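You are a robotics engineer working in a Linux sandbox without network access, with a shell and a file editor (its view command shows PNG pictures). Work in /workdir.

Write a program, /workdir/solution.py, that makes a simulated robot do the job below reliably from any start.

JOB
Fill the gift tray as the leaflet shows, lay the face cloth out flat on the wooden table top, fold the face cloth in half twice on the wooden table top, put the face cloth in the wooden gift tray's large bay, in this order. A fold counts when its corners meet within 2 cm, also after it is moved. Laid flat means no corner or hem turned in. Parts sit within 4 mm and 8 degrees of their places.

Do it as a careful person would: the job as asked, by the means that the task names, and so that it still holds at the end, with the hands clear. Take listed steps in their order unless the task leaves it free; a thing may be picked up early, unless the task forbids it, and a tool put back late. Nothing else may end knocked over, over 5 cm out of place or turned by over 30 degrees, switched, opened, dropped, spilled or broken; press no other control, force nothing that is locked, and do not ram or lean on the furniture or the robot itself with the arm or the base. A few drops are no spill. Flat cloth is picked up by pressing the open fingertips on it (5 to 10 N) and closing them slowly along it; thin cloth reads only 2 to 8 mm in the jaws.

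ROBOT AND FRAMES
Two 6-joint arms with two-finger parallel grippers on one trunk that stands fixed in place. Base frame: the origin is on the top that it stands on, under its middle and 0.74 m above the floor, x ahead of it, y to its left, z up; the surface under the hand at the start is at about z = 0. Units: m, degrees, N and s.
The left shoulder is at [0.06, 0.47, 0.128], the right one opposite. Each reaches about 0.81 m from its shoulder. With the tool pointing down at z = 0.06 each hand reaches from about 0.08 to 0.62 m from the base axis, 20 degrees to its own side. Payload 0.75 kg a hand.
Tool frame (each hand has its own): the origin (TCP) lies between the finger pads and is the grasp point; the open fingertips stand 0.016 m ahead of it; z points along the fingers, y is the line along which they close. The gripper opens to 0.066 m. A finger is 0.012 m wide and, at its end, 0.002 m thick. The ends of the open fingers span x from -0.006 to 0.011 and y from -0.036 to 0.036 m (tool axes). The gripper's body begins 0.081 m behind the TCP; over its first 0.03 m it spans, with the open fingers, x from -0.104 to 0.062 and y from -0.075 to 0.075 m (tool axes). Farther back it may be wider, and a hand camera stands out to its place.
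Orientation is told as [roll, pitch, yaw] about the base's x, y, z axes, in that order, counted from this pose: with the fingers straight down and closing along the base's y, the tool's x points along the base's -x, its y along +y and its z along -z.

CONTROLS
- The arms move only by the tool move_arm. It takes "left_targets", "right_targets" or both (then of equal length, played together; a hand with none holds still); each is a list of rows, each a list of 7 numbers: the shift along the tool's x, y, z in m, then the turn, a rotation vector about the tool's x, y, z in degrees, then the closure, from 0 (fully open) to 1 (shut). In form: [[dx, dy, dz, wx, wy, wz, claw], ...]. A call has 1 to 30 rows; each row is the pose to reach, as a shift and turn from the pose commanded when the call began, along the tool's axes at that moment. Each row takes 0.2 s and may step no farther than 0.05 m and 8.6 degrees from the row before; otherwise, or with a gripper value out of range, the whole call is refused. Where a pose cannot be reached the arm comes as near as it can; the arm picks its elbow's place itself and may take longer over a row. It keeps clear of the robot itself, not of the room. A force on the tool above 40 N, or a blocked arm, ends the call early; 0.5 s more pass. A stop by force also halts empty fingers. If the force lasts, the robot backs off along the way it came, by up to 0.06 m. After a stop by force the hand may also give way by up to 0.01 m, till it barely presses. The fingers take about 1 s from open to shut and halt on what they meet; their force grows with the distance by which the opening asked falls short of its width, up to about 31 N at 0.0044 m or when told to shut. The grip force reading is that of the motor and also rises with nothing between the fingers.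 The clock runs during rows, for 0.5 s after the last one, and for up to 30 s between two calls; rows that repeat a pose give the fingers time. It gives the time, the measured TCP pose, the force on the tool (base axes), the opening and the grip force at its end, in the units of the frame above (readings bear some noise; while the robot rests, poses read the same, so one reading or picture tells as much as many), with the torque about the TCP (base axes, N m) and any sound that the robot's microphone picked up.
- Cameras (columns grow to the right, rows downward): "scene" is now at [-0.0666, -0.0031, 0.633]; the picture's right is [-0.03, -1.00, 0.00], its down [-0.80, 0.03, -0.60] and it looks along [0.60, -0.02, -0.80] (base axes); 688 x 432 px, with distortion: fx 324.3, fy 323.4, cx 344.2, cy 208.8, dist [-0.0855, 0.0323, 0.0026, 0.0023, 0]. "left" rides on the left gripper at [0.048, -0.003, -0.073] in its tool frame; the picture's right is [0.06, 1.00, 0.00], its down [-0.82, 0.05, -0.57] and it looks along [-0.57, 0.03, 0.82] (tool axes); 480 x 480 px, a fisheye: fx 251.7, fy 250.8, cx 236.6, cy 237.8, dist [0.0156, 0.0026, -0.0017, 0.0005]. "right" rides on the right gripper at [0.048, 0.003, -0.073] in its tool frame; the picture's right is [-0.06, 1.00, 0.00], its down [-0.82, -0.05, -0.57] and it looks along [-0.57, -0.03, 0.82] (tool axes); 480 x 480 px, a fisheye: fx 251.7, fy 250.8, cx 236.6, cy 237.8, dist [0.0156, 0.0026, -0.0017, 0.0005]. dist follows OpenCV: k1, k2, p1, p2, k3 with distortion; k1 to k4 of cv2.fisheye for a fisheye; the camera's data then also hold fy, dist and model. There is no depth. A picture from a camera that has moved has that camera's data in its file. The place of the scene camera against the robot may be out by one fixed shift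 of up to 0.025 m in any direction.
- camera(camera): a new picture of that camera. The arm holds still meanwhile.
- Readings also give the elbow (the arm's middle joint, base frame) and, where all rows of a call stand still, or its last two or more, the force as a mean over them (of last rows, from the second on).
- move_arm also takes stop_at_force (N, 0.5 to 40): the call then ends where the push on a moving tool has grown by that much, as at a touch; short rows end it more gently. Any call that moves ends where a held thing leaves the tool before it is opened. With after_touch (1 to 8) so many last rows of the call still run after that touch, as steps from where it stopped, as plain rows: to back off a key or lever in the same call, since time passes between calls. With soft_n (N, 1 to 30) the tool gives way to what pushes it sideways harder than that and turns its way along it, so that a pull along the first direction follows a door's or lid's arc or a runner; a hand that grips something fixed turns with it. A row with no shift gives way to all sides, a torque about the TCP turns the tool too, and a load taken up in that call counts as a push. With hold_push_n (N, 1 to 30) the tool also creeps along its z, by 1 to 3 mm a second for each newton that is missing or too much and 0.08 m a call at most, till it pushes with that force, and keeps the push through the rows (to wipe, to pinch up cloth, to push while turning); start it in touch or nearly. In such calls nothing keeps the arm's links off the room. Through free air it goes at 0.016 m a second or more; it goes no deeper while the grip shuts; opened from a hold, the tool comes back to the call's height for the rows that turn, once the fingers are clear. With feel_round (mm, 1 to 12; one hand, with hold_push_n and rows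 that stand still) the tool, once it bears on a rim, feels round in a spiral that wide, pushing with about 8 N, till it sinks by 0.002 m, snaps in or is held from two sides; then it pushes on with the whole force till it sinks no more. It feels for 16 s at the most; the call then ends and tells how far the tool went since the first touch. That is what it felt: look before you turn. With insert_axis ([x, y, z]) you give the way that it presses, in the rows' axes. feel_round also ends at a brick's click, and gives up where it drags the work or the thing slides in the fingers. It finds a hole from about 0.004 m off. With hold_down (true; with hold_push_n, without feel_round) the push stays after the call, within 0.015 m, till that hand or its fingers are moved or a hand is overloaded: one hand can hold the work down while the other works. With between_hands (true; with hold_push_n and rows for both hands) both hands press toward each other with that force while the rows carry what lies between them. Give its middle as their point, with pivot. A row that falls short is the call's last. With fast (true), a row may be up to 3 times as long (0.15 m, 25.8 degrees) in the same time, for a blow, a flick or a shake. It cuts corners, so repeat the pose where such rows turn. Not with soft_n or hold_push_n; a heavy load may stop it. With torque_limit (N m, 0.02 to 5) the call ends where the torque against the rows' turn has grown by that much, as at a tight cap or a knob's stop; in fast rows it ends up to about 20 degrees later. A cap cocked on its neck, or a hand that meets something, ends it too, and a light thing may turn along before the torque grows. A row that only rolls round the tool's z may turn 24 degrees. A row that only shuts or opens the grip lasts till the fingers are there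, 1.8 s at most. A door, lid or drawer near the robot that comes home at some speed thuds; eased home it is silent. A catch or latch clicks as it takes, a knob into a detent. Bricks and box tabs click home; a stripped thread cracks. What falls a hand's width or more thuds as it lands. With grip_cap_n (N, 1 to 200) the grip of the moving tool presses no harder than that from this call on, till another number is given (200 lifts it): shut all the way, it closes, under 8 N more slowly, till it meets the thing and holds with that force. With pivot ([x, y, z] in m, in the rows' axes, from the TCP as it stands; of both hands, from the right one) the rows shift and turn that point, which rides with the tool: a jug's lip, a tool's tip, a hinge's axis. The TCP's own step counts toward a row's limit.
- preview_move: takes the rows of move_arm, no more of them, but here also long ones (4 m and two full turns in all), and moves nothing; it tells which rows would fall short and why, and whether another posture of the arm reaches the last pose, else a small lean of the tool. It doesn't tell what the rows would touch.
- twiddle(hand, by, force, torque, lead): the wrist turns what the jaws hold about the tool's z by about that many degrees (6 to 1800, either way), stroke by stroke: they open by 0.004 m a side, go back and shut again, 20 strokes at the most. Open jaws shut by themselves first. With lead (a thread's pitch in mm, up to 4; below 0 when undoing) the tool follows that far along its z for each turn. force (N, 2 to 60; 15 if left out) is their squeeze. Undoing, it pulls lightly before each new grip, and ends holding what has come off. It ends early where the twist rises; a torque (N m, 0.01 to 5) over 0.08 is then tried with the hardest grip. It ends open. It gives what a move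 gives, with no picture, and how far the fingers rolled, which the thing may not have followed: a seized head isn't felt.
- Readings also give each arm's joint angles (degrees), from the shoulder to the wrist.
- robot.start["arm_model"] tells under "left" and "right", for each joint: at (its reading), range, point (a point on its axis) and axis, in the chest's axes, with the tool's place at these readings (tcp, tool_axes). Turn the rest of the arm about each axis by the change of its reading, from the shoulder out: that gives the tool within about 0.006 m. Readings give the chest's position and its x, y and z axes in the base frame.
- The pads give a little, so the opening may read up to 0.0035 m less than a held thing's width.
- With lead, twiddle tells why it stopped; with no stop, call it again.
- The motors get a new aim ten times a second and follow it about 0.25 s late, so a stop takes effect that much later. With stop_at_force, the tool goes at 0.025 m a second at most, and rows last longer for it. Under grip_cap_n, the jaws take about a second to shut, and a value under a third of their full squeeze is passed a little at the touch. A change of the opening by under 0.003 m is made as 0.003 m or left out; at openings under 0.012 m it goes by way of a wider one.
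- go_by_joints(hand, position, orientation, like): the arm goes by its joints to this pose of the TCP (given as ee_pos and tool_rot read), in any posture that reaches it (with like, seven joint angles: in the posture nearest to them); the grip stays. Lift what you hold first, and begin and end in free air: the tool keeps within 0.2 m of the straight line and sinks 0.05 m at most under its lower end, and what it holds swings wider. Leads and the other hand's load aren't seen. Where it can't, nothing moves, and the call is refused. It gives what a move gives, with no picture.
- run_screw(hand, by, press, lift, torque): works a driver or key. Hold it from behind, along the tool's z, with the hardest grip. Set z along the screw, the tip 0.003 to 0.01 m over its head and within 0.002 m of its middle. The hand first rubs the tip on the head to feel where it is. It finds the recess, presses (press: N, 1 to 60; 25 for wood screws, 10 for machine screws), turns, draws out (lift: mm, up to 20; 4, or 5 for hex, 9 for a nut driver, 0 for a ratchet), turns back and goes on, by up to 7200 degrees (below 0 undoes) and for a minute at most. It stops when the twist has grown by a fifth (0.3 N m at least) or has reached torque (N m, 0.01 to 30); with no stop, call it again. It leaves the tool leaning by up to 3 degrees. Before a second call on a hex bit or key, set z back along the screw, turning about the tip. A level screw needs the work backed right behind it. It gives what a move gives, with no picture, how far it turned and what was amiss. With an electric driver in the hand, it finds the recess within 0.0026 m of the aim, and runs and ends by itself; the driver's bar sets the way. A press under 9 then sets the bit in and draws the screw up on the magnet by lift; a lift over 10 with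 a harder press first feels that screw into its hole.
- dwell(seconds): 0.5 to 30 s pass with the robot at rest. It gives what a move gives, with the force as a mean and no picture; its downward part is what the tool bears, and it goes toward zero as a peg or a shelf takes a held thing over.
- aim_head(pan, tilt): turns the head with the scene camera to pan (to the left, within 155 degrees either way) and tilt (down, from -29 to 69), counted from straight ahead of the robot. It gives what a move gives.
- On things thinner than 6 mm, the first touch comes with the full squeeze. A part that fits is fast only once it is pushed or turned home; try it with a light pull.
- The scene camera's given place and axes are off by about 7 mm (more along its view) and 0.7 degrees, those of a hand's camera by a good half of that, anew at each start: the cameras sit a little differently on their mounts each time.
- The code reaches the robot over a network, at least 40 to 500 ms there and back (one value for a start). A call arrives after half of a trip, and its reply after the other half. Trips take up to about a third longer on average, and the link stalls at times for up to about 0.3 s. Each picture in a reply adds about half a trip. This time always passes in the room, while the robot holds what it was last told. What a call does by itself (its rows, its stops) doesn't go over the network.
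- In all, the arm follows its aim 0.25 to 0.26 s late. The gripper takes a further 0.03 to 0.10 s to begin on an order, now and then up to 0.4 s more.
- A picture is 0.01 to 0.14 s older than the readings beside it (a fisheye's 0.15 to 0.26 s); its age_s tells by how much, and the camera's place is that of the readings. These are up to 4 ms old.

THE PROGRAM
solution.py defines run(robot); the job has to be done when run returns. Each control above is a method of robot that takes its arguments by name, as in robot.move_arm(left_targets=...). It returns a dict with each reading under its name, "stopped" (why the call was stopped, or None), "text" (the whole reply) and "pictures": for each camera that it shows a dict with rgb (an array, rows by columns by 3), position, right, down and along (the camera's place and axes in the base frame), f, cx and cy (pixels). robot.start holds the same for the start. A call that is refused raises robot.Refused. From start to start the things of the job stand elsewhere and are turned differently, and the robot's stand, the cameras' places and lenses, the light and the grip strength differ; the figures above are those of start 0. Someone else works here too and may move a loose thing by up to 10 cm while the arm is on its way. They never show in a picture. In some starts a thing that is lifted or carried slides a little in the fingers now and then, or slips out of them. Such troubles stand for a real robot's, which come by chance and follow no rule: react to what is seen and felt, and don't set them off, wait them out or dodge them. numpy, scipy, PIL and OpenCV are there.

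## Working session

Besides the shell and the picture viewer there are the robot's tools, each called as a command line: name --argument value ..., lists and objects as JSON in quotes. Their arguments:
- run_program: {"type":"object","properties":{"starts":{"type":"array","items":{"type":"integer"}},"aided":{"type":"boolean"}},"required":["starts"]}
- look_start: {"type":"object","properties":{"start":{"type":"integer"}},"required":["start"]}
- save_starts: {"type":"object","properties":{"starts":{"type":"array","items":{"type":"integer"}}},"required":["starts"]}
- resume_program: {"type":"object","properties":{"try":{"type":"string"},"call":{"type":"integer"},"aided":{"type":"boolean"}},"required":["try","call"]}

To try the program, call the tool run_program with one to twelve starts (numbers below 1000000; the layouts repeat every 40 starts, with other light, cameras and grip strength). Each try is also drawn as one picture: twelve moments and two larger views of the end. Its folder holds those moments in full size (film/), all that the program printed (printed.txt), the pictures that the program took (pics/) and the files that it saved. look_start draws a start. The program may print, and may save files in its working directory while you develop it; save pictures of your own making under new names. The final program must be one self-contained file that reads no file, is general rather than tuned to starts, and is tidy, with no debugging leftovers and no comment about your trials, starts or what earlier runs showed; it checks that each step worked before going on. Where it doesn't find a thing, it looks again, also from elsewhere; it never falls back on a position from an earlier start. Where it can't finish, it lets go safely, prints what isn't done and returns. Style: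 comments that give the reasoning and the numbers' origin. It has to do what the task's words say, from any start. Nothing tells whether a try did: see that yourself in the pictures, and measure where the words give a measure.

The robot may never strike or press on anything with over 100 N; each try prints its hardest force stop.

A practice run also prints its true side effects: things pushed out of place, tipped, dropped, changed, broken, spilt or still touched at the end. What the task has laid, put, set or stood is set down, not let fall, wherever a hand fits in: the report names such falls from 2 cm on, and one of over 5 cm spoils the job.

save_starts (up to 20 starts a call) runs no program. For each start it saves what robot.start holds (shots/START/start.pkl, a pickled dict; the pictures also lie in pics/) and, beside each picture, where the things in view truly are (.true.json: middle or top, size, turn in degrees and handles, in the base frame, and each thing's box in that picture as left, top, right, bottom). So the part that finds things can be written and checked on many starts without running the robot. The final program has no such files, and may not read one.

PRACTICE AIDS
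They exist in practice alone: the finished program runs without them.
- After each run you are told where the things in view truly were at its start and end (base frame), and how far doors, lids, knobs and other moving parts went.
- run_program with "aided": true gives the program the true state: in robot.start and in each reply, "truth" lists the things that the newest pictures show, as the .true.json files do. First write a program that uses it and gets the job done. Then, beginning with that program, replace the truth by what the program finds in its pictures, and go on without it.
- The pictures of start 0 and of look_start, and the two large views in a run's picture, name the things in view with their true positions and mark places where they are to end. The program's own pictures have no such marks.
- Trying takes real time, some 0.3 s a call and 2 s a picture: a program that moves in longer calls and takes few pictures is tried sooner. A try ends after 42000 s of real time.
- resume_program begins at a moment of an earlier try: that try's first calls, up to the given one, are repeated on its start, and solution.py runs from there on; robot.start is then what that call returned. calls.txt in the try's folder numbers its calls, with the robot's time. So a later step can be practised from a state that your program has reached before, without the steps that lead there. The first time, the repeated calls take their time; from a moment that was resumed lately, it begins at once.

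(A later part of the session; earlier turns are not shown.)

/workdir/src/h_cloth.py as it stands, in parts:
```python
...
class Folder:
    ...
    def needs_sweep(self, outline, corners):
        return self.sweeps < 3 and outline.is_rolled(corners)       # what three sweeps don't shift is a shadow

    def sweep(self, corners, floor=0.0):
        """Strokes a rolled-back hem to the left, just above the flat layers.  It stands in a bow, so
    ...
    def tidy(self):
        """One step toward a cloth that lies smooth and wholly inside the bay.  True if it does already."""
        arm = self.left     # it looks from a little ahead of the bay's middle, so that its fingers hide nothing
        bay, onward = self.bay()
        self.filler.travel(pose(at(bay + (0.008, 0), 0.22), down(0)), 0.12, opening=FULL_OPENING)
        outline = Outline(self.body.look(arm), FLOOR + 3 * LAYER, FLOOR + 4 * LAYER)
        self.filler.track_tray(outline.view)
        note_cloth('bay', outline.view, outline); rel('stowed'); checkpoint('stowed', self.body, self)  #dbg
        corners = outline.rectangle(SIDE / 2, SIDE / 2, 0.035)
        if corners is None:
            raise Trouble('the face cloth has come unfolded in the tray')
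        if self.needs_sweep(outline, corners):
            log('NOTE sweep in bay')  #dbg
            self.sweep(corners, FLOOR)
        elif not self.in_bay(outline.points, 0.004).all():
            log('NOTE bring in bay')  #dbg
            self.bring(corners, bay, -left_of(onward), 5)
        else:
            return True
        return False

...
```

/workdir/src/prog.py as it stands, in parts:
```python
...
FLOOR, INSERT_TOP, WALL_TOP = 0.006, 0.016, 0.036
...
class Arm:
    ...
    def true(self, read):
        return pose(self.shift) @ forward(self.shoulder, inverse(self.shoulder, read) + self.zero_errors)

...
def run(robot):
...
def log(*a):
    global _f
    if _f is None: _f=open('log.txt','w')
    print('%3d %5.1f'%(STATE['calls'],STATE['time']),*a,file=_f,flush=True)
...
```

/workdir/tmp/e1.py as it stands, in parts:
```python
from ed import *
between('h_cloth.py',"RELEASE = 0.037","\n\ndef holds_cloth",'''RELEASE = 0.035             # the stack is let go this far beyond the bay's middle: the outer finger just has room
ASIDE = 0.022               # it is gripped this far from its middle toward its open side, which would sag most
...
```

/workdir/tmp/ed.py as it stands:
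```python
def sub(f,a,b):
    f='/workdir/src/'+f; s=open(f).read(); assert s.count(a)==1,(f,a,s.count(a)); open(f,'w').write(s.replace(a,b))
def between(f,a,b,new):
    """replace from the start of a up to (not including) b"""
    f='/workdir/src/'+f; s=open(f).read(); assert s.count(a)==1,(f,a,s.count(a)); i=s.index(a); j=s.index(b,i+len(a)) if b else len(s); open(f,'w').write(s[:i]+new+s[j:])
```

View /workdir/tmp/m.png

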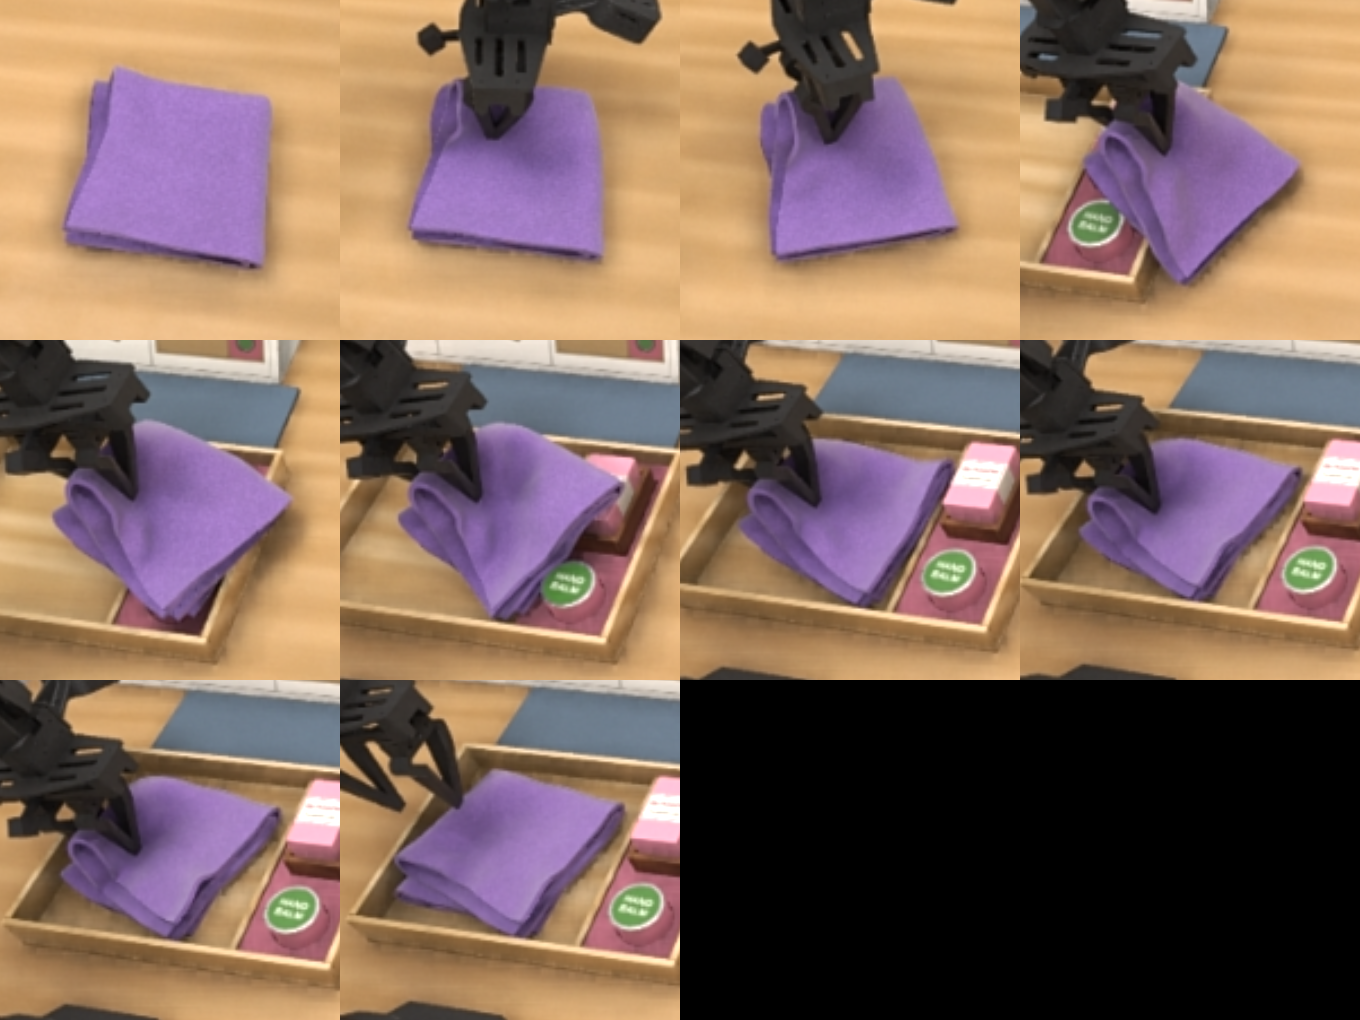

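```bash
cd /workdir; cat src/g_outline.py; cat src/i_run.py; cat tmp/fs.py; sed -n 1,30p src/a_geom.py
```

```text
from f_parts import *
# ----------------------------------------------------------------------------
# Seeing the cloth: its outline on the table, its corners and edges.
# ----------------------------------------------------------------------------
SIDE = 0.300        # of the square cloth
LAYER = 0.006       # height that each layer adds


def line_through(points):
    """Middle, direction (first point to last) and largest deviation of the best line."""
    middle = points.mean(0)
    direction = np.linalg.svd(points - middle, full_matrices=False)[2][0]
    direction = direction * np.sign(direction @ (points[-1] - points[0]) + 1e-12)
    return middle, direction, np.abs((points - middle) @ left_of(direction)).max()


def left_of(v):
    return vec(-v[1], v[0])


def crossing(first, second):
    (a, u, _), (b, v, _) = first, second
    return a + u * ((b - a) @ left_of(v)) / (u @ left_of(v) + 1e-12)


class Corner:
    """A convex corner.  Going round counter-clockwise, one edge comes in and one goes out."""

    def __init__(self, coming, going):
        self.xy = crossing(coming, going)
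        self.edges = going[1], -coming[1]               # both pointing away from it
        self.inward = unit(going[1] - coming[1])
        self.angle = wrap(heading(self.edges[1]) - heading(self.edges[0]))
        self.rough = coming[2] + going[2]  #dbg

    def inside(self, depth):
        return self.xy + depth * self.inward


class Outline:
    """The cloth's footprint as one picture shows it, for cloth between the heights z0 and z1.

    Only the part within `reach` of `around`, along x and y, is traced.
    """
    STEP = 0.002

    def __init__(self, view, z0=0.0, z1=LAYER, around=(0.3, 0.0), reach=0.8):
        count, labels, stats, _ = cv2.connectedComponentsWithStats(
            cv2.morphologyEx(view.mask(is_purple), cv2.MORPH_OPEN, np.ones((3, 3))))
        if count < 2 or stats[1:, 4].max() < 300:
            raise Trouble('the face cloth is not in sight')
        patch = (labels == 1 + stats[1:, 4].argmax()).astype(np.uint8)
        # Blue over green is +0.28 on the cloth and -0.17 on wood, in sun or shade; the edge lies half way.
        green, blue = view.rgb[..., 1], view.rgb[..., 2]
        purple = np.where(cv2.dilate(patch, np.ones((5, 5))), (blue - green) / (blue + green + 20) - 0.05, -0.2)
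        pixels = np.stack(np.meshgrid(*map(np.arange, patch.shape[::-1])), -1)
        # The hand is black, or grey where it shines; so is the cloth's rim in the shade, but only as a thin line.
        soft = cv2.blur(view.rgb, (3, 3))
        hand = (soft.max(-1) < np.where(soft[..., 0] - soft[..., 2] < 16, 110, 62)) & (patch == 0)
        hand = cv2.morphologyEx(hand.astype(np.uint8), cv2.MORPH_OPEN, np.ones((5, 5)))
        for model, T in view.fingers:       # a finger can also mirror the table
            for solid in model.solids:
                vertices = view.project(apply(T, np.vstack([solid.low, solid.high])))
                cv2.fillConvexPoly(hand, cv2.convexHull(vertices.astype(np.int32)), 1)
        hidden = cv2.dilate(hand | ~view.shows(pixels, 2), np.ones((9, 9)))
        # The silhouette is the footprint smeared along the line of sight; what the views
        # of it on the lowest and the highest level have in common is the footprint.
        spots = view.on_level(pixels[patch > 0][::7], z0)[:, :2]
        origin, end = np.clip([spots.min(0) - 0.02, spots.max(0) + 0.02], vec(*around) - reach, vec(*around) + reach)
        if min(end - origin) < 0.02:
            raise Trouble('the face cloth is not where it was')
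        grid = origin + 0.001 * np.stack(np.meshgrid(*map(np.arange, (end - origin) / 0.001)), -1)
        levels = [view.project(np.dstack([grid, np.full(grid.shape[:2], z)])) for z in (z0, z1)]
        inside = np.min([view.sample(level, purple.astype(np.float32)) for level in levels], 0) > 0
        contours = cv2.findContours(inside.astype(np.uint8), cv2.RETR_EXTERNAL, cv2.CHAIN_APPROX_NONE)[0]
        if not contours:
            raise Trouble('the face cloth is not in sight')
        contour = max(contours, key=cv2.contourArea)
        self.area = cv2.contourArea(contour) * 1e-6  #dbg
        ring = contour[::int(np.sign(cv2.contourArea(contour, True))) or 1, 0]
        ring = origin + 0.001 * np.mean([np.roll(ring, k, 0) for k in range(-2, 3)], 0)
        run = np.r_[0, np.cumsum(np.linalg.norm(np.diff(ring, axis=0), axis=1))]
        self.points = np.column_stack([np.interp(np.arange(0, run[-1], self.STEP), run, c) for c in ring.T])
        seen = view.project(np.column_stack([self.points, np.full(len(self.points), (z0 + z1) / 2)]))
        # It isn't the cloth's own edge where a finger or a border cuts it off.
        self.clear = (view.sample(seen[None], hidden)[0] == 0) & (np.abs(self.points - around).max(1) < reach - 0.003)
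        self.view, self.top, self.middle = view, z1, self.points.mean(0)
        self.corners = self.find_corners()

    def stretch(self, start, near, far):
        """The line through the outline between two distances from point `start`; None if it is hidden."""
        ks = (start + np.arange(round(near / self.STEP), round(far / self.STEP) + 1)) % len(self.points)
        return line_through(self.points[ks[self.clear[ks]]]) if self.clear[ks].mean() > 0.6 else None

    def find_corners(self):
        """Corners of about a right angle, judged by the edges from 8 to 50 mm away."""
        before, after = (np.roll(self.points, k, 0) - self.points for k in (12, -12))
        bend = np.sum(unit(before) * unit(after), 1)
        corners = []
        for i in np.flatnonzero((bend > -0.5) & (bend >= np.max([np.roll(bend, k) for k in range(-12, 13)], 0))):
            coming, going = self.stretch(i, -0.05, -0.008), self.stretch(i, 0.008, 0.05)
            if coming and going:
                corner = Corner(coming, going)
                if 60 < corner.angle < 115 and np.linalg.norm(corner.xy - self.points[i]) < 0.012:
                    corners.append(corner)
        return corners

    def free_edges(self):
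        """Pairs of corners that have one whole edge of the cloth between them, counter-clockwise."""
        return [(a, b) for a in self.corners for b in self.corners
                if 0.8 < np.linalg.norm(b.xy - a.xy) / SIDE < 1.08
                and min(a.edges[0] @ unit(b.xy - a.xy), b.edges[1] @ unit(a.xy - b.xy)) > 0.9
                and self.deviation(a.xy, b.xy) < 0.03]

    def rectangle(self, depth, width, within):
        """Its corners, counter-clockwise from the near left one, if it is a rectangle of about that size."""
        box = cv2.boxPoints(cv2.minAreaRect(self.points.astype(np.float32)))
        count = len(self.points)
        marks = sorted(np.linalg.norm(self.points - corner, axis=1).argmin() for corner in box)
        spans = [np.arange(a + 4, b - 3) % count for a, b in zip(marks, marks[1:] + [marks[0] + count])]
        if min(map(len, spans)) < 10:
            return None
        lines = [line_through(self.points[span]) for span in spans]
        corners = np.array([crossing(lines[i - 1], lines[i]) for i in range(4)])
        corners = np.roll(corners, -(corners @ (-1, 1)).argmax(), 0)
        sides = np.linalg.norm(np.roll(corners, -1, 0) - corners, axis=1)
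        log('  rectangle', mm(sides), 'stray', mm([line[2] for line in lines]), mm(corners[0]), '%.0f' % heading(corners[0] - corners[1]))  #dbg
        fits = np.abs(sides - (width, depth) * 2).max() < within and max(line[2] for line in lines) < within
        return corners if fits else None

    def corner_near(self, xy):
        near = [c for c in self.corners if np.linalg.norm(c.xy - xy) < 0.03]
        if not near:
            raise Trouble("the face cloth's corner is not where it was")
        return min(near, key=lambda c: np.linalg.norm(c.xy - xy))

    def distance_from(self, other):
        """How near the other outline four fifths of this one's clear points are."""
        gaps = np.linalg.norm(self.points[self.clear, None] - other.points, axis=2).min(1)
        return np.percentile(gaps, 80) if len(gaps) else np.inf

    def deviation(self, a, b):
        """How far the outline strays at most from the straight edge between two points."""
        way = a + np.linspace(0.05, 0.95, 30)[:, None] * (b - a)
        return np.linalg.norm(way[:, None] - self.points, axis=2).min(1).max()

    def extent(self, origin, direction, within):
        """How far the outline reaches from `origin` along `direction`, in a strip of half-width `within`."""
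        along, across = (self.points - origin) @ direction, (self.points - origin) @ left_of(direction)
        strip = (np.abs(across) < within) & (along > 0)
        if (strip & self.clear).sum() < within / self.STEP:
            raise Trouble("the face cloth's edge is hidden")
        return np.median(along[strip & self.clear])

    def is_rolled(self, corners):
        """Whether a hem lies rolled back on top of the folded cloth, whose corners are given.

        A roll's flank changes the brightness by a sixth or more within 6 mm, smooth cloth by a twenty-fifth.
        """
        u, v = np.meshgrid(np.linspace(0.2, 0.8, 90), np.linspace(0.1, 0.7, 90))
        grid = corners[0] + u[..., None] * (corners[1] - corners[0]) + v[..., None] * (corners[3] - corners[0])
        light = np.log(self.view.sample(self.view.project(np.dstack([grid, np.full(u.shape, self.top)]))).sum(-1) + 1)
        light = cv2.GaussianBlur(light, (0, 0), 1.5, sigmaY=4)
        log('  rolled %.2f' % np.median(np.abs(light[:, 6:] - light[:, :-6]).max(1)))  #dbg
        return np.median(np.abs(light[:, 6:] - light[:, :-6]).max(1)) > 0.09
from h_cloth import *
# ----------------------------------------------------------------------------
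# The job
# ----------------------------------------------------------------------------
def run(robot):
    body = Body(robot)
    to_do = ['fill the gift tray', 'spread the face cloth, fold it twice and put it in the large bay']
    try:
        filler = Filler(body, calibrate(body))
        checkpoint('cal', body, filler.tray)  #dbg
        filler.survey()
        filler.fill()
        checkpoint('filled', body, filler)  #dbg
        to_do = to_do[1:]
        Folder(body, filler).fold_and_stow()
        to_do = ['put a part back that has left its place in the gift tray']
        filler.inspect()
        filler.fill()       # moves nothing if that look has found all in place
        print('The gift tray is filled, with the folded face cloth in its large bay.')
    except (Trouble, robot.Refused) as trouble:
        print('Not done: %s.  Reason: %s.' % ('; '.join(to_do), trouble))
        log('GAVE UP', trouble)  #dbg
    try:
        body.set_free()
        park(body, *body.arms)
    except (Trouble, robot.Refused) as trouble:
        print('The hands could not be taken clear: %s.' % trouble)
    body.look(); rel('end'); final_parts()  #dbg
import sys,re,glob,numpy as np,ast
# fs.py run... : fold statistics in the cloth's own frame
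def rel(l):
    m=re.search(r'REL (\w+) (\[\[.*?\]\]) \[(.*?)\]',l); c3=np.array([float(x) for x in m[3].split()]); return np.vstack([np.array(ast.literal_eval(m[2]))+c3,c3])
def f(v): return '('+','.join('%3.0f'%x for x in v)+')'
A={k:[] for k in ('f1L','f1R','e2','c1','st','end')}
for run in sys.argv[1:]:
  for d in sorted(glob.glob('/workdir/runs/%s*/log.txt'%run)):
    L=open(d).read().split('\n'); R={}; W={}; stage=None; N={}
    for l in L:
        if ' REL ' in l:
            t=l.split(' REL ')[1].split()[0]; R[t]=rel(l)
            if t.startswith('step'): stage=t; W[t]=[]
        if ' pinched ' in l and ' w ' in l and stage: W[stage].append(float(l.split(' w ')[1].split()[0])*1000)
        if 'NOTE' in l and stage: N.setdefault(stage,[]).append(l.split('NOTE')[1].strip())
    o=d.split('/')[-2].replace('_start','/').ljust(8)
    if 'step1' in R:
        C=R['step1']; y=(C[3]-C[0])[:2]; y/=np.linalg.norm(y); M=np.array([[y[1],-y[0]],y])
        a,b=M@(C[2]-C[3])[:2],M@(C[1]-C[0])[:2]; A['f1L'].append(a); A['f1R'].append(b)
        o+=' F1 w%s L%s R%s'%(f(W.get('step0',[])),f(a),f(b))
        if 'step0' in R and 'laid1' in R: o+=' drift%s'%f([(M@(C[k]-R['laid1'][k])[:2])[0] for k in (3,0)])
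        if 'step2' in R:
            C=R['step2']; e=[M@(C[k]-C[3])[:2] for k in range(3)]; A['e2'].append(e[0]); A['c1'].append(e[1]); mx=lambda C:max(np.linalg.norm((p-q)[:2]) for p in C for q in C)
            o+=' | F2 w%s c0%s c1%s c2%s max %2.0f'%(f(W['step1']),*map(f,e),mx(C))
            if 'end' in R:
                E=R['end']*(-1 if int(run[:3]) in (80,81) else 1); A['st'].append((E[0]-E[3])[:2]-e[0]); A['end'].append([mx(C),mx(E)]); o+=' | ST w%s d0%s d2%s max %2.0f'%(f(W['step2']),f((E[0]-E[3])[:2]-e[0]),f((E[2]-E[3])[:2]-e[2]),mx(E))
    print(o,' '.join('; '.join(v) for v in N.values()),' '.join(l.split('TROUBLE')[1][:40] for l in L if 'TROUBLE' in l)[:90])
print(' '.join('%s %s+-%s'%(k,f(np.mean(v,0)),f(np.std(v,0))) for k,v in A.items() if v))
"""Fills the gift tray, spreads the face cloth, folds it twice and lays it in the tray's large bay.

1. The cameras and arms are calibrated on the tray, since their readings are off by more than its pockets allow.
2. The left hand sets the soap dish, the soap and the tin into their places, watching part and pocket in one
   picture.  A part that has been moved or has slipped is sought again and, if it has fallen over, set upright.
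3. Both hands hang the cloth up by a hem and lay it out, then fold it toward the robot.  The right hand folds
   it once more, and the left one carries it to the bay.

Each step is chosen by a fresh look at how things lie, so one that has not worked is done again.
"""
import contextlib
import itertools

import cv2
import numpy as np
from scipy.optimize import least_squares
from scipy.spatial.transform import Rotation

# ----------------------------------------------------------------------------
# Geometry.  Poses are 4 x 4 matrices in the base frame; angles are degrees.
# ----------------------------------------------------------------------------
FINGERS_DOWN = np.diag([-1.0, 1.0, -1.0])     # tool axes at roll = pitch = yaw = 0
UP = np.array([0.0, 0.0, 1.0])


def vec(*values):
    return np.array(values, float)


def unit(v):
```

```bash
cd /workdir; cat src/d_arm.py; cat src/dbgtools.py
```

```text
from c_things import *
# ----------------------------------------------------------------------------
# The arms.  All planning is done in true poses; an Arm turns them into commands,
# allowing for its joints' zero errors, their sag and their friction.
# ----------------------------------------------------------------------------
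UPPER_ARM, FOREARM, HAND = vec(0.06, 0, 0.30), 0.30, 0.20       # links, from robot.start["arm_model"]
# The joints' ranges, narrowed so that neither the elbow (straight at 11) nor the wrist (at 0) gets stretched,
# and the forearm doesn't fold onto the shoulder (at about 160).
JOINT_LOW, JOINT_HIGH = vec(-170, -100, 24, -170, 15, -170), vec(170, 68, 155, 170, 122, 170)
WRIST_TO_TOOL = vec([0, 0, 1], [0, 1, 0], [-1, 0, 0])
FRICTION = vec(0.15, 0.5, 0.35, 0.25, 0.25, 0.2)    # degrees that each joint trails its aim, rather less than more
FULL_OPENING = 0.066
FINGERTIP = vec(0.003, 0, 0.016)                    # middle of the fingers' ends, tool frame
TOUCH, SLIP = 'touch', 'slip'       # the stops of a move that are to be expected


class Trouble(Exception):
    """A step can't go on as planned."""


def claw_for(opening):
    return float(np.clip(1 - opening / FULL_OPENING, 0, 1))


def tips_at(xy, z, R):
    """The tool's pose that puts the middle of the fingertips there."""
    return pose(at(xy, z), R) @ pose(-FINGERTIP)


def tips_of(T):
    return apply(T, FINGERTIP)


def forward(shoulder, q):
    R = turn([0, 0, q[0]]) @ turn([0, q[1], 0])
    p = shoulder + R @ UPPER_ARM
    R = R @ turn([0, q[2] - 90, 0])
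    p = p + FOREARM * R[:, 0]
    R = R @ Rotation.from_euler('XYX', q[3:], degrees=True).as_matrix()
    return pose(p + HAND * R[:, 0], R @ WRIST_TO_TOOL)


def inverse(shoulder, T):
    """Joint angles (elbow up) for a tool pose; beyond reach the arm comes out stretched."""
    w = T[:3, 3] - HAND * T[:3, 2] - shoulder
    upper, d = np.linalg.norm(UPPER_ARM), np.linalg.norm(w)
    rise = np.degrees(np.arcsin(w[2] / d))
    a, b = (np.degrees(np.arccos(np.clip((u * u + d * d - v * v) / (2 * u * d), -1, 1)))
            for u, v in ((upper, FOREARM), (FOREARM, upper)))
    q0, q1 = heading(w), heading(UPPER_ARM[::2]) - rise - a
    q2 = 90 - q1 + b - rise
    M = (turn([0, 0, q0]) @ turn([0, q1 + q2 - 90, 0])).T @ T[:3, :3] @ WRIST_TO_TOOL.T
    wrist = np.arctan2(M[1, 0], -M[2, 0]), np.arccos(np.clip(M[0, 0], -1, 1)), np.arctan2(M[0, 1], M[0, 2])
    return np.r_[q0, q1, q2, np.degrees(wrist)]


class Arm:
    def __init__(self, side, start):
        self.side = side
        self.shoulder = vec(0.06, 0.47 if side == 'left' else -0.47, 0.128)
        self.zero_errors, self.shift = np.zeros(6), np.zeros(3)     # found by calibrate()
        self.sag = np.zeros(6)                                      # learnt from every free move
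        self.update(start)
        self.command, self.claw = self.read, claw_for(self.width)
        self.aim, self.unsure = self.pose, False        # a stop leaves the command known only roughly
        self.told_mount = np.linalg.inv(self.read) @ View(start['pictures'][side]).told
        self.mount = self.told_mount

    def update(self, reply):
        self.read = pose(reply[self.side + '_ee_pos'], tool_axes(reply[self.side + '_tool_rot']))
        self.width, self.angles = reply[self.side + '_grip_width'], reply[self.side + '_joint angles']

    def true(self, read):
        return pose(self.shift) @ forward(self.shoulder, inverse(self.shoulder, read) + self.zero_errors)

    @property
    def pose(self):
        return self.true(self.read)

    def joints(self, T):
        """What the joints read when the tool is truly at T."""
        return inverse(self.shoulder, pose(-self.shift) @ T) - self.zero_errors

    def reaches(self, T):
        q = self.joints(T)
        return bool(np.all((q > JOINT_LOW) & (q < JOINT_HIGH)))

    def eased(self, T):
        """T, or if that is just too far, T leant outward about the fingertips, which brings the wrist nearer."""
        tips = tips_of(T)
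        axis = at(toward(heading(tips - self.shoulder) - 90), 0)
        leant = (tips_at(tips, tips[2], turn(lean * axis) @ T[:3, :3]) for lean in (4, 8, 12))
        return T if self.reaches(T) else next(filter(self.reaches, leant), T)

    def way(self, T0, T):
        """The shift and turn from T0 to T; the long way round if the wrist's stop bars the short one."""
        d = offset(T, T0)
        if abs((self.joints(T) - self.joints(T0))[5] - d[3:] @ T0[:3, 2]) > 180:
            d[3:] -= 360 * unit(d[3:])
        return d

    def commands(self, poses):
        """Commands that lead each joint by its friction, in the direction that it has to go."""
        q = inverse(self.shoulder, self.read)
        lead = np.clip(inverse(self.shoulder, self.command) - q - self.sag, -FRICTION, FRICTION)
        out = []
        for T in poses:
            if not self.reaches(T) and self.reaches(self.aim):      # it may start out at full stretch
                raise Trouble('the %s hand cannot reach %s' % (self.side, T[:3, 3].round(2)))
            q, before = self.joints(T), q
            lead = np.clip(lead + 4 * (q - before), -FRICTION, FRICTION)
            out.append(forward(self.shoulder, q + self.sag + lead))
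        return out

    def learn_sag(self):
        """What a joint at rest in free air trails by beyond its friction is sag."""
        trail = inverse(self.shoulder, self.command) - inverse(self.shoulder, self.read)
        self.sag = np.clip(np.clip(self.sag, trail - FRICTION, trail + FRICTION), -3, 3)

    def fingers(self, tool):
        """The fingers as part of a scene: first their tips, then the rest."""
        return [(finger_model(self.width, *span), tool) for span in ((-0.025, 0.016), (-0.06, -0.025))]


class Body:
    """The robot: both arms, their moves and the cameras."""

    def __init__(self, robot):
        self.robot = robot
        self.left, self.right = self.arms = Arm('left', robot.start), Arm('right', robot.start)
        self.scene_pose = None
        self.at_rest = True

    def call(self, control, **arguments):
        """Runs a control and takes in its readings.  Gives TOUCH or SLIP if it was stopped by one."""
        reply = getattr(self.robot, control)(**arguments)
        self.at_rest = control == 'dwell'
        why = reply.get('stopped') or 'out of reach' * ('out of reach' in reply['text'])
        for arm in self.arms:
            arm.update(reply)
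        if not why or 'as was asked' in why:
            return TOUCH if why else None
        log('  STOP', why[:120])  #dbg
        for arm in self.arms:       # any other stop ends the commands where the tools are
            arm.command, arm.aim = arm.read, arm.pose
        if 'left the' not in why:
            raise Trouble('an arm is held up')
        return SLIP

    def move(self, goals, step=0.04, rows=1, touching=False, **options):
        """Runs the arms through their waypoints together.  Gives why the move was stopped, or None.

        goals: {arm: [(pose or None, opening or None), ...]}, None keeping what is.
        """
        paths = {arm: [(arm.aim, arm.claw)] for arm in goals}
        for waypoints in zip(*goals.values()):
            legs = []
            for (arm, path), (T, opening) in zip(paths.items(), waypoints):
                T0, claw0 = path[-1]
                legs.append((path, T0, claw0, np.zeros(6) if T is None else arm.way(T0, arm.eased(T)),
                             0 if opening is None else claw_for(opening) - claw0))
            # Rows may be 0.05 m and 8.6 degrees; the margin is for the friction lead.
            n = int(np.ceil(max([rows] + [max(np.linalg.norm(d[:3]) / step, np.linalg.norm(d[3:]) / 6.5) - 1e-6
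                                          for _, _, _, d, _ in legs])))
            for path, T0, claw0, d, closing in legs:
                path += [(nudged(T0, d * k / n), claw0 + closing * k / n) for k in range(1, n + 1)]
        plans = {arm: list(zip(arm.commands([T for T, _ in path[1:]]), path[1:])) for arm, path in paths.items()}
        for first in range(0, len(next(iter(plans.values()))), 30):
            stopped = self.play({arm: plan[first:first + 30] for arm, plan in plans.items()}, options)
            if stopped:
                return stopped
        if not touching:
            for arm in goals:
                if not (arm.unsure and self.rejoin(arm, arm.aim)):
                    arm.learn_sag()
        return None

    def play(self, plans, options):
        """One call of move_arm.  Rows count from the commanded pose, so that is kept track of."""
        targets = {}
        for arm, plan in plans.items():
            steps = [(np.linalg.inv(arm.command) @ command, claw) for command, (_, claw) in plan]
            targets[arm.side + '_targets'] = [
                np.r_[D[:3, 3], rotvec_of(D[:3, :3]), np.clip(claw, 0, 1)].tolist() for D, claw in steps]
            arm.claw = steps[-1][1]
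        stopped = self.call('move_arm', **targets, **options)
        for arm, plan in plans.items():
            arm.unsure |= bool(stopped)
            if not stopped:
                arm.command, (arm.aim, _) = plan[-1]
            elif stopped == TOUCH:      # that leaves the command on its way, as far as the tool has got
                command, aim = min([(arm.command, arm.aim)] + [(command, aim) for command, (aim, _) in plan],
                                   key=lambda pair: np.linalg.norm(offset(pair[1], arm.pose)[:3]))
                arm.command, arm.aim = command, aim
            log('   %s %s aim %s err %s w %.4f %s' % (arm.side[0], len(plan), mm(arm.aim[:3, 3]), mmdeg(offset(arm.pose, plan[-1][1][0])), arm.width, (stopped or '')[:150]))  #dbg
        return stopped

    def go(self, arm, *poses, opening=None, **options):
        return self.move({arm: [(T, opening) for T in poses]}, **options)

    def settle(self, arms, within=0.001, tries=8):
        """Repeats the aims till friction has let the tools get there."""
        for _ in range(tries):
            gaps = {arm: offset(arm.pose, arm.aim) for arm in arms}
            off = [arm for arm, d in gaps.items() if np.linalg.norm(d[:3]) > within or np.linalg.norm(d[3:]) > 0.8]
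            if any(np.linalg.norm(gaps[arm][:3]) > 0.02 for arm in off):
                raise Trouble('an arm is held up')      # pushing on would only press harder
            if not off or self.move({arm: [(None, None)] for arm in off}):
                return

    def grip(self, arms, opening, rows=1, **options):
        """Moves the fingers alone, so that a tool in touch keeps its push."""
        targets = {}
        for arm in arms:
            claws = np.linspace(arm.claw, arm.claw if opening is None else claw_for(opening), rows + 1)[1:]
            arm.claw = claws[-1]
            targets[arm.side + '_targets'] = [[0] * 6 + [float(claw)] for claw in claws]
        return self.call('move_arm', **targets, **options)

    def rejoin(self, arm, T):
        """A short free move by joints.  Unlike rows it names its end outright, so it settles the
        commanded pose, which stops and pressing leave uncertain by a centimetre.  False if refused."""
        T = arm.eased(T)
        [command] = arm.commands([T])
        angles = Rotation.from_matrix(command[:3, :3] @ FINGERS_DOWN).as_euler('xyz', degrees=True)
        try:
            stopped = self.call('go_by_joints', hand=arm.side, position=command[:3, 3].tolist(),
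                                orientation=angles.tolist(), like=arm.angles)
        except self.robot.Refused:      # as when the hands are close together
            return False
        if not stopped:
            arm.command, arm.aim, arm.unsure = command, T, False
        log('   %s rejoin aim %s err %s w %.4f %s' % (arm.side[0], mm(T[:3, 3]), mmdeg(offset(arm.pose, T)), arm.width, (stopped or '')[:150]))  #dbg
        return True

    def lift(self, arms, height):
        """Takes the hands up out of a touch, which has shifted their commands by an unknown height."""
        arms = [arm for arm in arms if not self.rejoin(arm, pose(UP * height) @ arm.pose)]
        goals = {arm: [(pose(UP * (height + 0.01)) @ arm.pose, None)] for arm in arms}
        if goals and not self.move(goals, touching=True):
            for arm in arms:
                shift = pose(UP * (arm.pose - arm.aim)[2, 3])
                arm.command, arm.aim = shift @ arm.command, shift @ arm.aim

    def set_free(self):
        """After any trouble: sets down whatever the hands still hold, right below, and takes them clear."""
        self.call('dwell', seconds=0.5)     # jaws that have just lost their load are still closing
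        shut = [arm for arm in self.arms if arm.claw > 0.99]
        holding = [arm for arm in shut if arm.width > 0.002]
        for _ in range(3 if holding else 0):    # the joints' friction can pass for a touch, but not thrice
            if not self.move({arm: [(pose(UP * min(0, 0.016 - tips_of(arm.pose)[2])) @ arm.pose, None)]
                              for arm in holding}, 0.005, touching=True, stop_at_force=6):
                break
        if shut:
            self.grip(shut, min(max(arm.width for arm in shut) + 0.03, FULL_OPENING))
        self.lift([arm for arm in self.arms if tips_of(arm.pose)[2] < 0.07], 0.06)
        self.lift([arm for arm in self.arms if np.linalg.norm(offset(arm.pose, arm.aim)[:3]) > 0.01], 0.01)

    def persist(self, step, tries):
        """Repeats a step till it tells that the work is done.  After trouble it lets go safely and goes on."""
        troubled = False
        for _ in range(tries):
            try:
                if troubled:
                    self.set_free()
                troubled = False
                if step():
                    return True
            except (Trouble, self.robot.Refused) as trouble:
                print('Trying again, since', trouble)
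                log('TROUBLE', trouble)  #dbg
                troubled = True
        return False

    def look(self, arm=None):
        """A balanced picture, from a hand or else the head, with its camera's true pose."""
        if not self.at_rest and arm:        # a hand's picture is up to 0.26 s old
            self.call('dwell', seconds=0.5)
        name = arm.side if arm else 'scene'
        view = View(self.robot.camera(camera=name)['pictures'][name])
        if arm:
            view.read = view.told @ np.linalg.inv(arm.told_mount)
            view.tool = arm.true(view.read)
            view.T, view.fingers = view.tool @ arm.mount, arm.fingers(view.tool)
        elif self.scene_pose is not None:
            view.T = self.scene_pose
        return balance(view)
"""Development only: logging and overlays."""
import time, pickle
_f=None; _t0=time.time(); KEPT=[]; STATE={'calls':0,'time':0,'truth':{}}
def log(*a):
    global _f
    if _f is None: _f=open('log.txt','w')
    print('%3d %5.1f'%(STATE['calls'],STATE['time']),*a,file=_f,flush=True)
def mm(v): return '['+' '.join('%.1f'%(1000*x) for x in v)+']'
def mmdeg(d): return mm(d[:3])+'('+' '.join('%.1f'%x for x in d[3:])+')'
def keep(view,scene,tag,fitted=(0,),marks=()):
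    im=np.clip(view.rgb,0,255).astype(np.uint8)[:,:,::-1].copy(); k=2
    im=cv2.resize(im,None,fx=k,fy=k,interpolation=cv2.INTER_CUBIC)
    pt=lambda a:tuple(int(round(((q+.5)*k-.5)*16)) for q in a)
    for w in (fitted if scene else ()):
        P,n,f,wt=find_edges(view,[scene[w]]+scene[:w]+scene[w+1:],2); u=view.project(apply(scene[w][1],P))
        for a,b in zip(u,f):
            g=np.linalg.norm(a-b); cv2.circle(im,pt(a),20,(0,0,255) if np.isnan(g) else (0,255,0) if g<1 else (0,255,255),-1,cv2.LINE_AA,4)
    for i,P in enumerate(marks):
        for a in view.project(np.atleast_2d(P)): cv2.circle(im,pt(a),36,[(0,255,0),(0,0,255),(255,255,0),(0,255,255)][i%4],-1,cv2.LINE_AA,4)
    if view.fisheye: im=cv2.rotate(im,cv2.ROTATE_180)
    KEPT.append(tag); cv2.imwrite('k%03d_%s.jpg'%(STATE['calls'],tag.replace(' ','')),im,[1,88])
class Spy:
    def __init__(s,robot):
        s._r=robot; s.start=robot.start; s.Refused=robot.Refused; s._see(robot.start)
        s._f=None if isinstance(robot,Replay) else open('rec.pkl','wb'); s._rec('start',{},robot.start)
    def _rec(s,n,k,r):
        if s._f: pickle.dump((n,k,dict(r)),s._f); s._f.flush()
    def _see(s,r):
        STATE['time']=r.get('time',STATE['time']); STATE['reply']=r
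        for t in r.get('truth') or []: STATE['truth'][t['name']]=t
    def __getattr__(s,n):
        f=getattr(s._r,n)
        def g(**k):
            r=f(**k); STATE['calls']+=1; s._see(r); s._rec(n,k,r); return r
        return g
def checkpoint(name,*objs):
    body=objs[0]; r=body.robot; body.robot=None; pickle.dump((STATE['calls'],objs),open('cp_%s.pkl'%name,'wb')); body.robot=r; log('CHECKPOINT',name)
def restore(robot,path):
    n,objs=pickle.load(open('/workdir/runs/'+path,'rb')); objs[0].robot=Spy(robot); STATE['calls']=n; return objs
def truth(name):
    return STATE['truth'].get(name)
def records(run):
    import glob
    f=open(sorted(glob.glob('/workdir/runs/%s/rec.pkl'%(run if run.endswith('/') else run+'*')))[-1],'rb'); out=[]
    while True:
        try: out.append(pickle.load(f))
        except EOFError: return out
class Replay:
    Refused=KeyError
    def __init__(s,run,skip=0): s.r=records(run); s.i=skip; s.start=s.r[skip][2]
    def __getattr__(s,n):
        def g(**k):
            s.i+=1; m,_,r=s.r[s.i]; assert m==n,(s.i,m,n); return r
        return g
def keep_outline(view,o,tag,z=0.003,marks=()):
    """the picture rectified to the table, seen from above (x up, y left)"""
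    m=o.middle; n=260; k=0.001
    g=np.stack(np.meshgrid(np.arange(-n,n),np.arange(-n,n)),-1); P=np.dstack([m[0]-g[...,1]*k,m[1]-g[...,0]*k,np.full(g.shape[:2],z)])
    im=np.clip(view.sample(view.project(P)),0,255).astype(np.uint8)[:,:,::-1].copy()
    pt=lambda p:(int(round(n-(p[1]-m[1])/k)),int(round(n-(p[0]-m[0])/k)))
    for p,c in zip(o.points[::2],o.clear[::2]): cv2.circle(im,pt(p),0,(0,255,0) if c else (0,0,255),-1)
    for c in o.corners: cv2.line(im,pt(c.xy),pt(c.inside(.02)),(0,255,255),1); cv2.putText(im,'%.0f/%.1f'%(c.angle,c.rough*1000),pt(c.inside(.03)),0,.4,(255,255,255),1)
    for i,p in enumerate(marks): cv2.circle(im,pt(p),2,[(0,255,0),(0,0,255),(255,255,0),(0,255,255)][i%4],-1)
    cv2.imwrite('k%03d_%s.jpg'%(STATE['calls'],tag.replace(' ','')),im,[1,90])
def true_corners():
    t=truth('face cloth'); return None if t is None else np.array(t['own_corners'])
def note_cloth(tag,view,o):
    C=true_corners(); keep_outline(view,o,tag,marks=[] if C is None else C)
    if C is not None:
        near=[(int(np.linalg.norm(C[:,:2]-c.xy,axis=1).argmin()),c) for c in o.corners]
        log('  see',tag,'area %.4f'%o.area,' '.join('c%d%s'%(i,mm(c.xy-C[i,:2])) for i,c in near),'| true',(C*1000).round().astype(int).tolist(),truth('face cloth').get('lies_open'))
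def note_head(body,tag):
    v=body.look()
    try: note_cloth(tag,v,Outline(v))
    except Trouble: pass
def rel(tag):
    C=true_corners()
    if C is None: return
    D=max(np.linalg.norm(a[:2]-b[:2]) for a in C for b in C); t=truth('face cloth')
    log('REL',tag,((C-C[3])*1000).round().astype(int)[:3].tolist(),mm(C[3]),'max %.0f'%(D*1000),'top',t['top_z'],t.get('lies_open'))
def variant():
    import os
    return int(os.getcwd().split('start')[-1].split('/')[0]) if 'start' in os.getcwd() else 0
def final_parts():
    t=truth('wooden gift tray')
    if t is None: return
    T=flat_pose(t['centre'],0,t['yaw']); o=''
    for n,s in (('slatted soap dish',OBLONG_POCKET),('blossom bath soap',OBLONG_POCKET),('hand balm tin',ROUND_POCKET)):
        p=truth(n); d=apply(np.linalg.inv(T),np.array(p['centre']))-at(s,0); o+=' %s %s y%.0f t%.0f'%(n.split()[-1],mm(d).replace('.0',''),wrap(p['yaw']-t['yaw'],180),p['tilt'])
    log('PARTS',o)
NAMES={'soap dish':'slatted soap dish','soap':'blossom bath soap','tin':'hand balm tin'}
def frame_off(f):
    t=truth('wooden gift tray'); return at(f.tray[:2,3]-t['centre'][:2],0)
def note_located(f,part,views,T,agreement):
    t=truth(NAMES[part.name]); c=apply(T,UP*part.height/2); ims=[]
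    log('LOCATED',part.name,'%.2f'%agreement,len(views),mm(c),'tilt %.0f'%tilt_of(T),'' if t is None else '/%d err %s'%(t['tilt'],mm(c-t['centre']-frame_off(f))))
    for v in views:
        cc=v.project(c); h=0.07*v.focal[0]/np.linalg.norm(c-v.T[:3,3]); sg=-1 if v.fisheye else 1
        im=np.clip(v.sample(cc+sg*np.stack(np.meshgrid(*[np.linspace(-h,h,200)]*2),-1)),0,255).astype(np.uint8)[:,:,::-1].copy()
        P=apply(T,part.skin.points+part.skin.middle); vis=np.sum((part.skin.normals@T[:3,:3].T)*(P-v.T[:3,3]),1)<0
        for p,top in zip(v.project(P[vis]),part.skin.normals[vis,2]>0.9):
            q=((p-cc)*sg/h+1)*99.5; cv2.circle(im,(int(round(q[0])),int(round(q[1]))),0,[(255,0,0),(0,255,255)][int(top)],-1)
        ims.append(im)
    cv2.imwrite('k%03d_loc.jpg'%STATE['calls'],np.hstack(ims),[1,92])
def note_part(f,part,tag):
    if truth('wooden gift tray') is None: return
    f.body.look(); t=truth(NAMES[part.name])
    log('   part',tag,'middle in tool',mm(apply(np.linalg.inv(f.arm.pose),t['centre']+frame_off(f))-FINGERTIP),'tilt',t['tilt'],t.get('foot_top_z'))
```

```bash
cd /workdir/tmp; python3 - <<'E'
from ed import *
sub('h_cloth.py','''        if self.needs_sweep(outline, corners):
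            log('NOTE sweep in bay')  #dbg
            self.sweep(corners, FLOOR)''','''        as_folded = np.roll(corners, -1, 0)     # the tow has turned the stack by a quarter
        if self.needs_sweep(outline, as_folded):
            log('NOTE sweep in bay')  #dbg
            self.sweep(as_folded, FLOOR)''')
s=open('fs.py').read()
s=s.replace("E=R['end']*(-1 if int(run[:3]) in (80,81) else 1);","E=R['end']*(-1 if int(run[:3]) in (80,81) else 1); E=E[:,[1,0,2]]*[1,-1,1] if int(run[:3])>104 else E;")
open('fs.py','w').write(s)
E
cd ..; grep -n "as_folded" src/h_cloth.py; python3 build.py dev; python3 - <<'E'
import json,glob
for k in range(40):
    f=glob.glob('/workdir/shots/%d/pics/*scene*.true.json'%k) or glob.glob('/workdir/shots/%d/**/*scene*.true.json'%k,recursive=True)
    t=json.load(open(f[0])); t=t if isinstance(t,list) else t.get('things',t)
    x=[a for a in t if a['name']=='wooden gift tray'][0]; print(k,x['centre'][:2],x['yaw'],end=' | ')
E
```

```text
322:        as_folded = np.roll(corners, -1, 0)     # the tow has turned the stack by a quarter
323:        if self.needs_sweep(outline, as_folded):
325:            self.sweep(as_folded, FLOOR)
0 [0.31, 0.455] -90.0 | 1 [0.316, 0.44] -90.0 | 2 [0.316, 0.34] -90.0 | 3 [0.316, 0.44] -90.0 | 4 [0.316, 0.44] -90.0 | 5 [0.316, 0.44] -90.0 | 6 [0.316, 0.44] -90.0 | 7 [0.313, 0.457] -90.0 | 8 [0.316, 0.39] -90.0 | 9 [0.316, 0.44] -90.0 | 10 [0.316, 0.44] -90.0 | 11 [0.309, 0.423] -88.0 | 12 [0.316, 0.44] -90.0 | 13 [0.31, 0.454] -90.0 | 14 [0.316, 0.44] -90.0 | 15 [0.309, 0.446] -93.0 | 16 [0.316, 0.44] -90.0 | 17 [0.311, 0.456] -89.0 | 18 [0.31, 0.441] -90.0 | 19 [0.311, 0.435] -89.0 | 20 [0.312, 0.409] -90.0 | 21 [0.312, 0.37] -91.0 | 22 [0.316, 0.44] -90.0 | 23 [0.316, 0.44] -90.0 | 24 [0.31, 0.444] -91.0 |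 25 [0.316, 0.39] -90.0 | 26 [0.316, 0.34] -90.0 | 27 [0.316, 0.44] -90.0 | 28 [0.316, 0.44] -90.0 | 29 [0.316, 0.44] -90.0 | 30 [0.316, 0.44] -90.0 | 31 [0.31, 0.438] -91.0 | 32 [0.316, 0.44] -90.0 | 33 [0.316, 0.34] -90.0 | 34 [0.316, 0.44] -90.0 | 35 [0.311, 0.374] 92.0 | 36 [0.316, 0.44] -90.0 | 37 [0.308, 0.438] -93.0 | 38 [0.316, 0.44] -90.0 | 39 [0.316, 0.44] -90.0 | 
```

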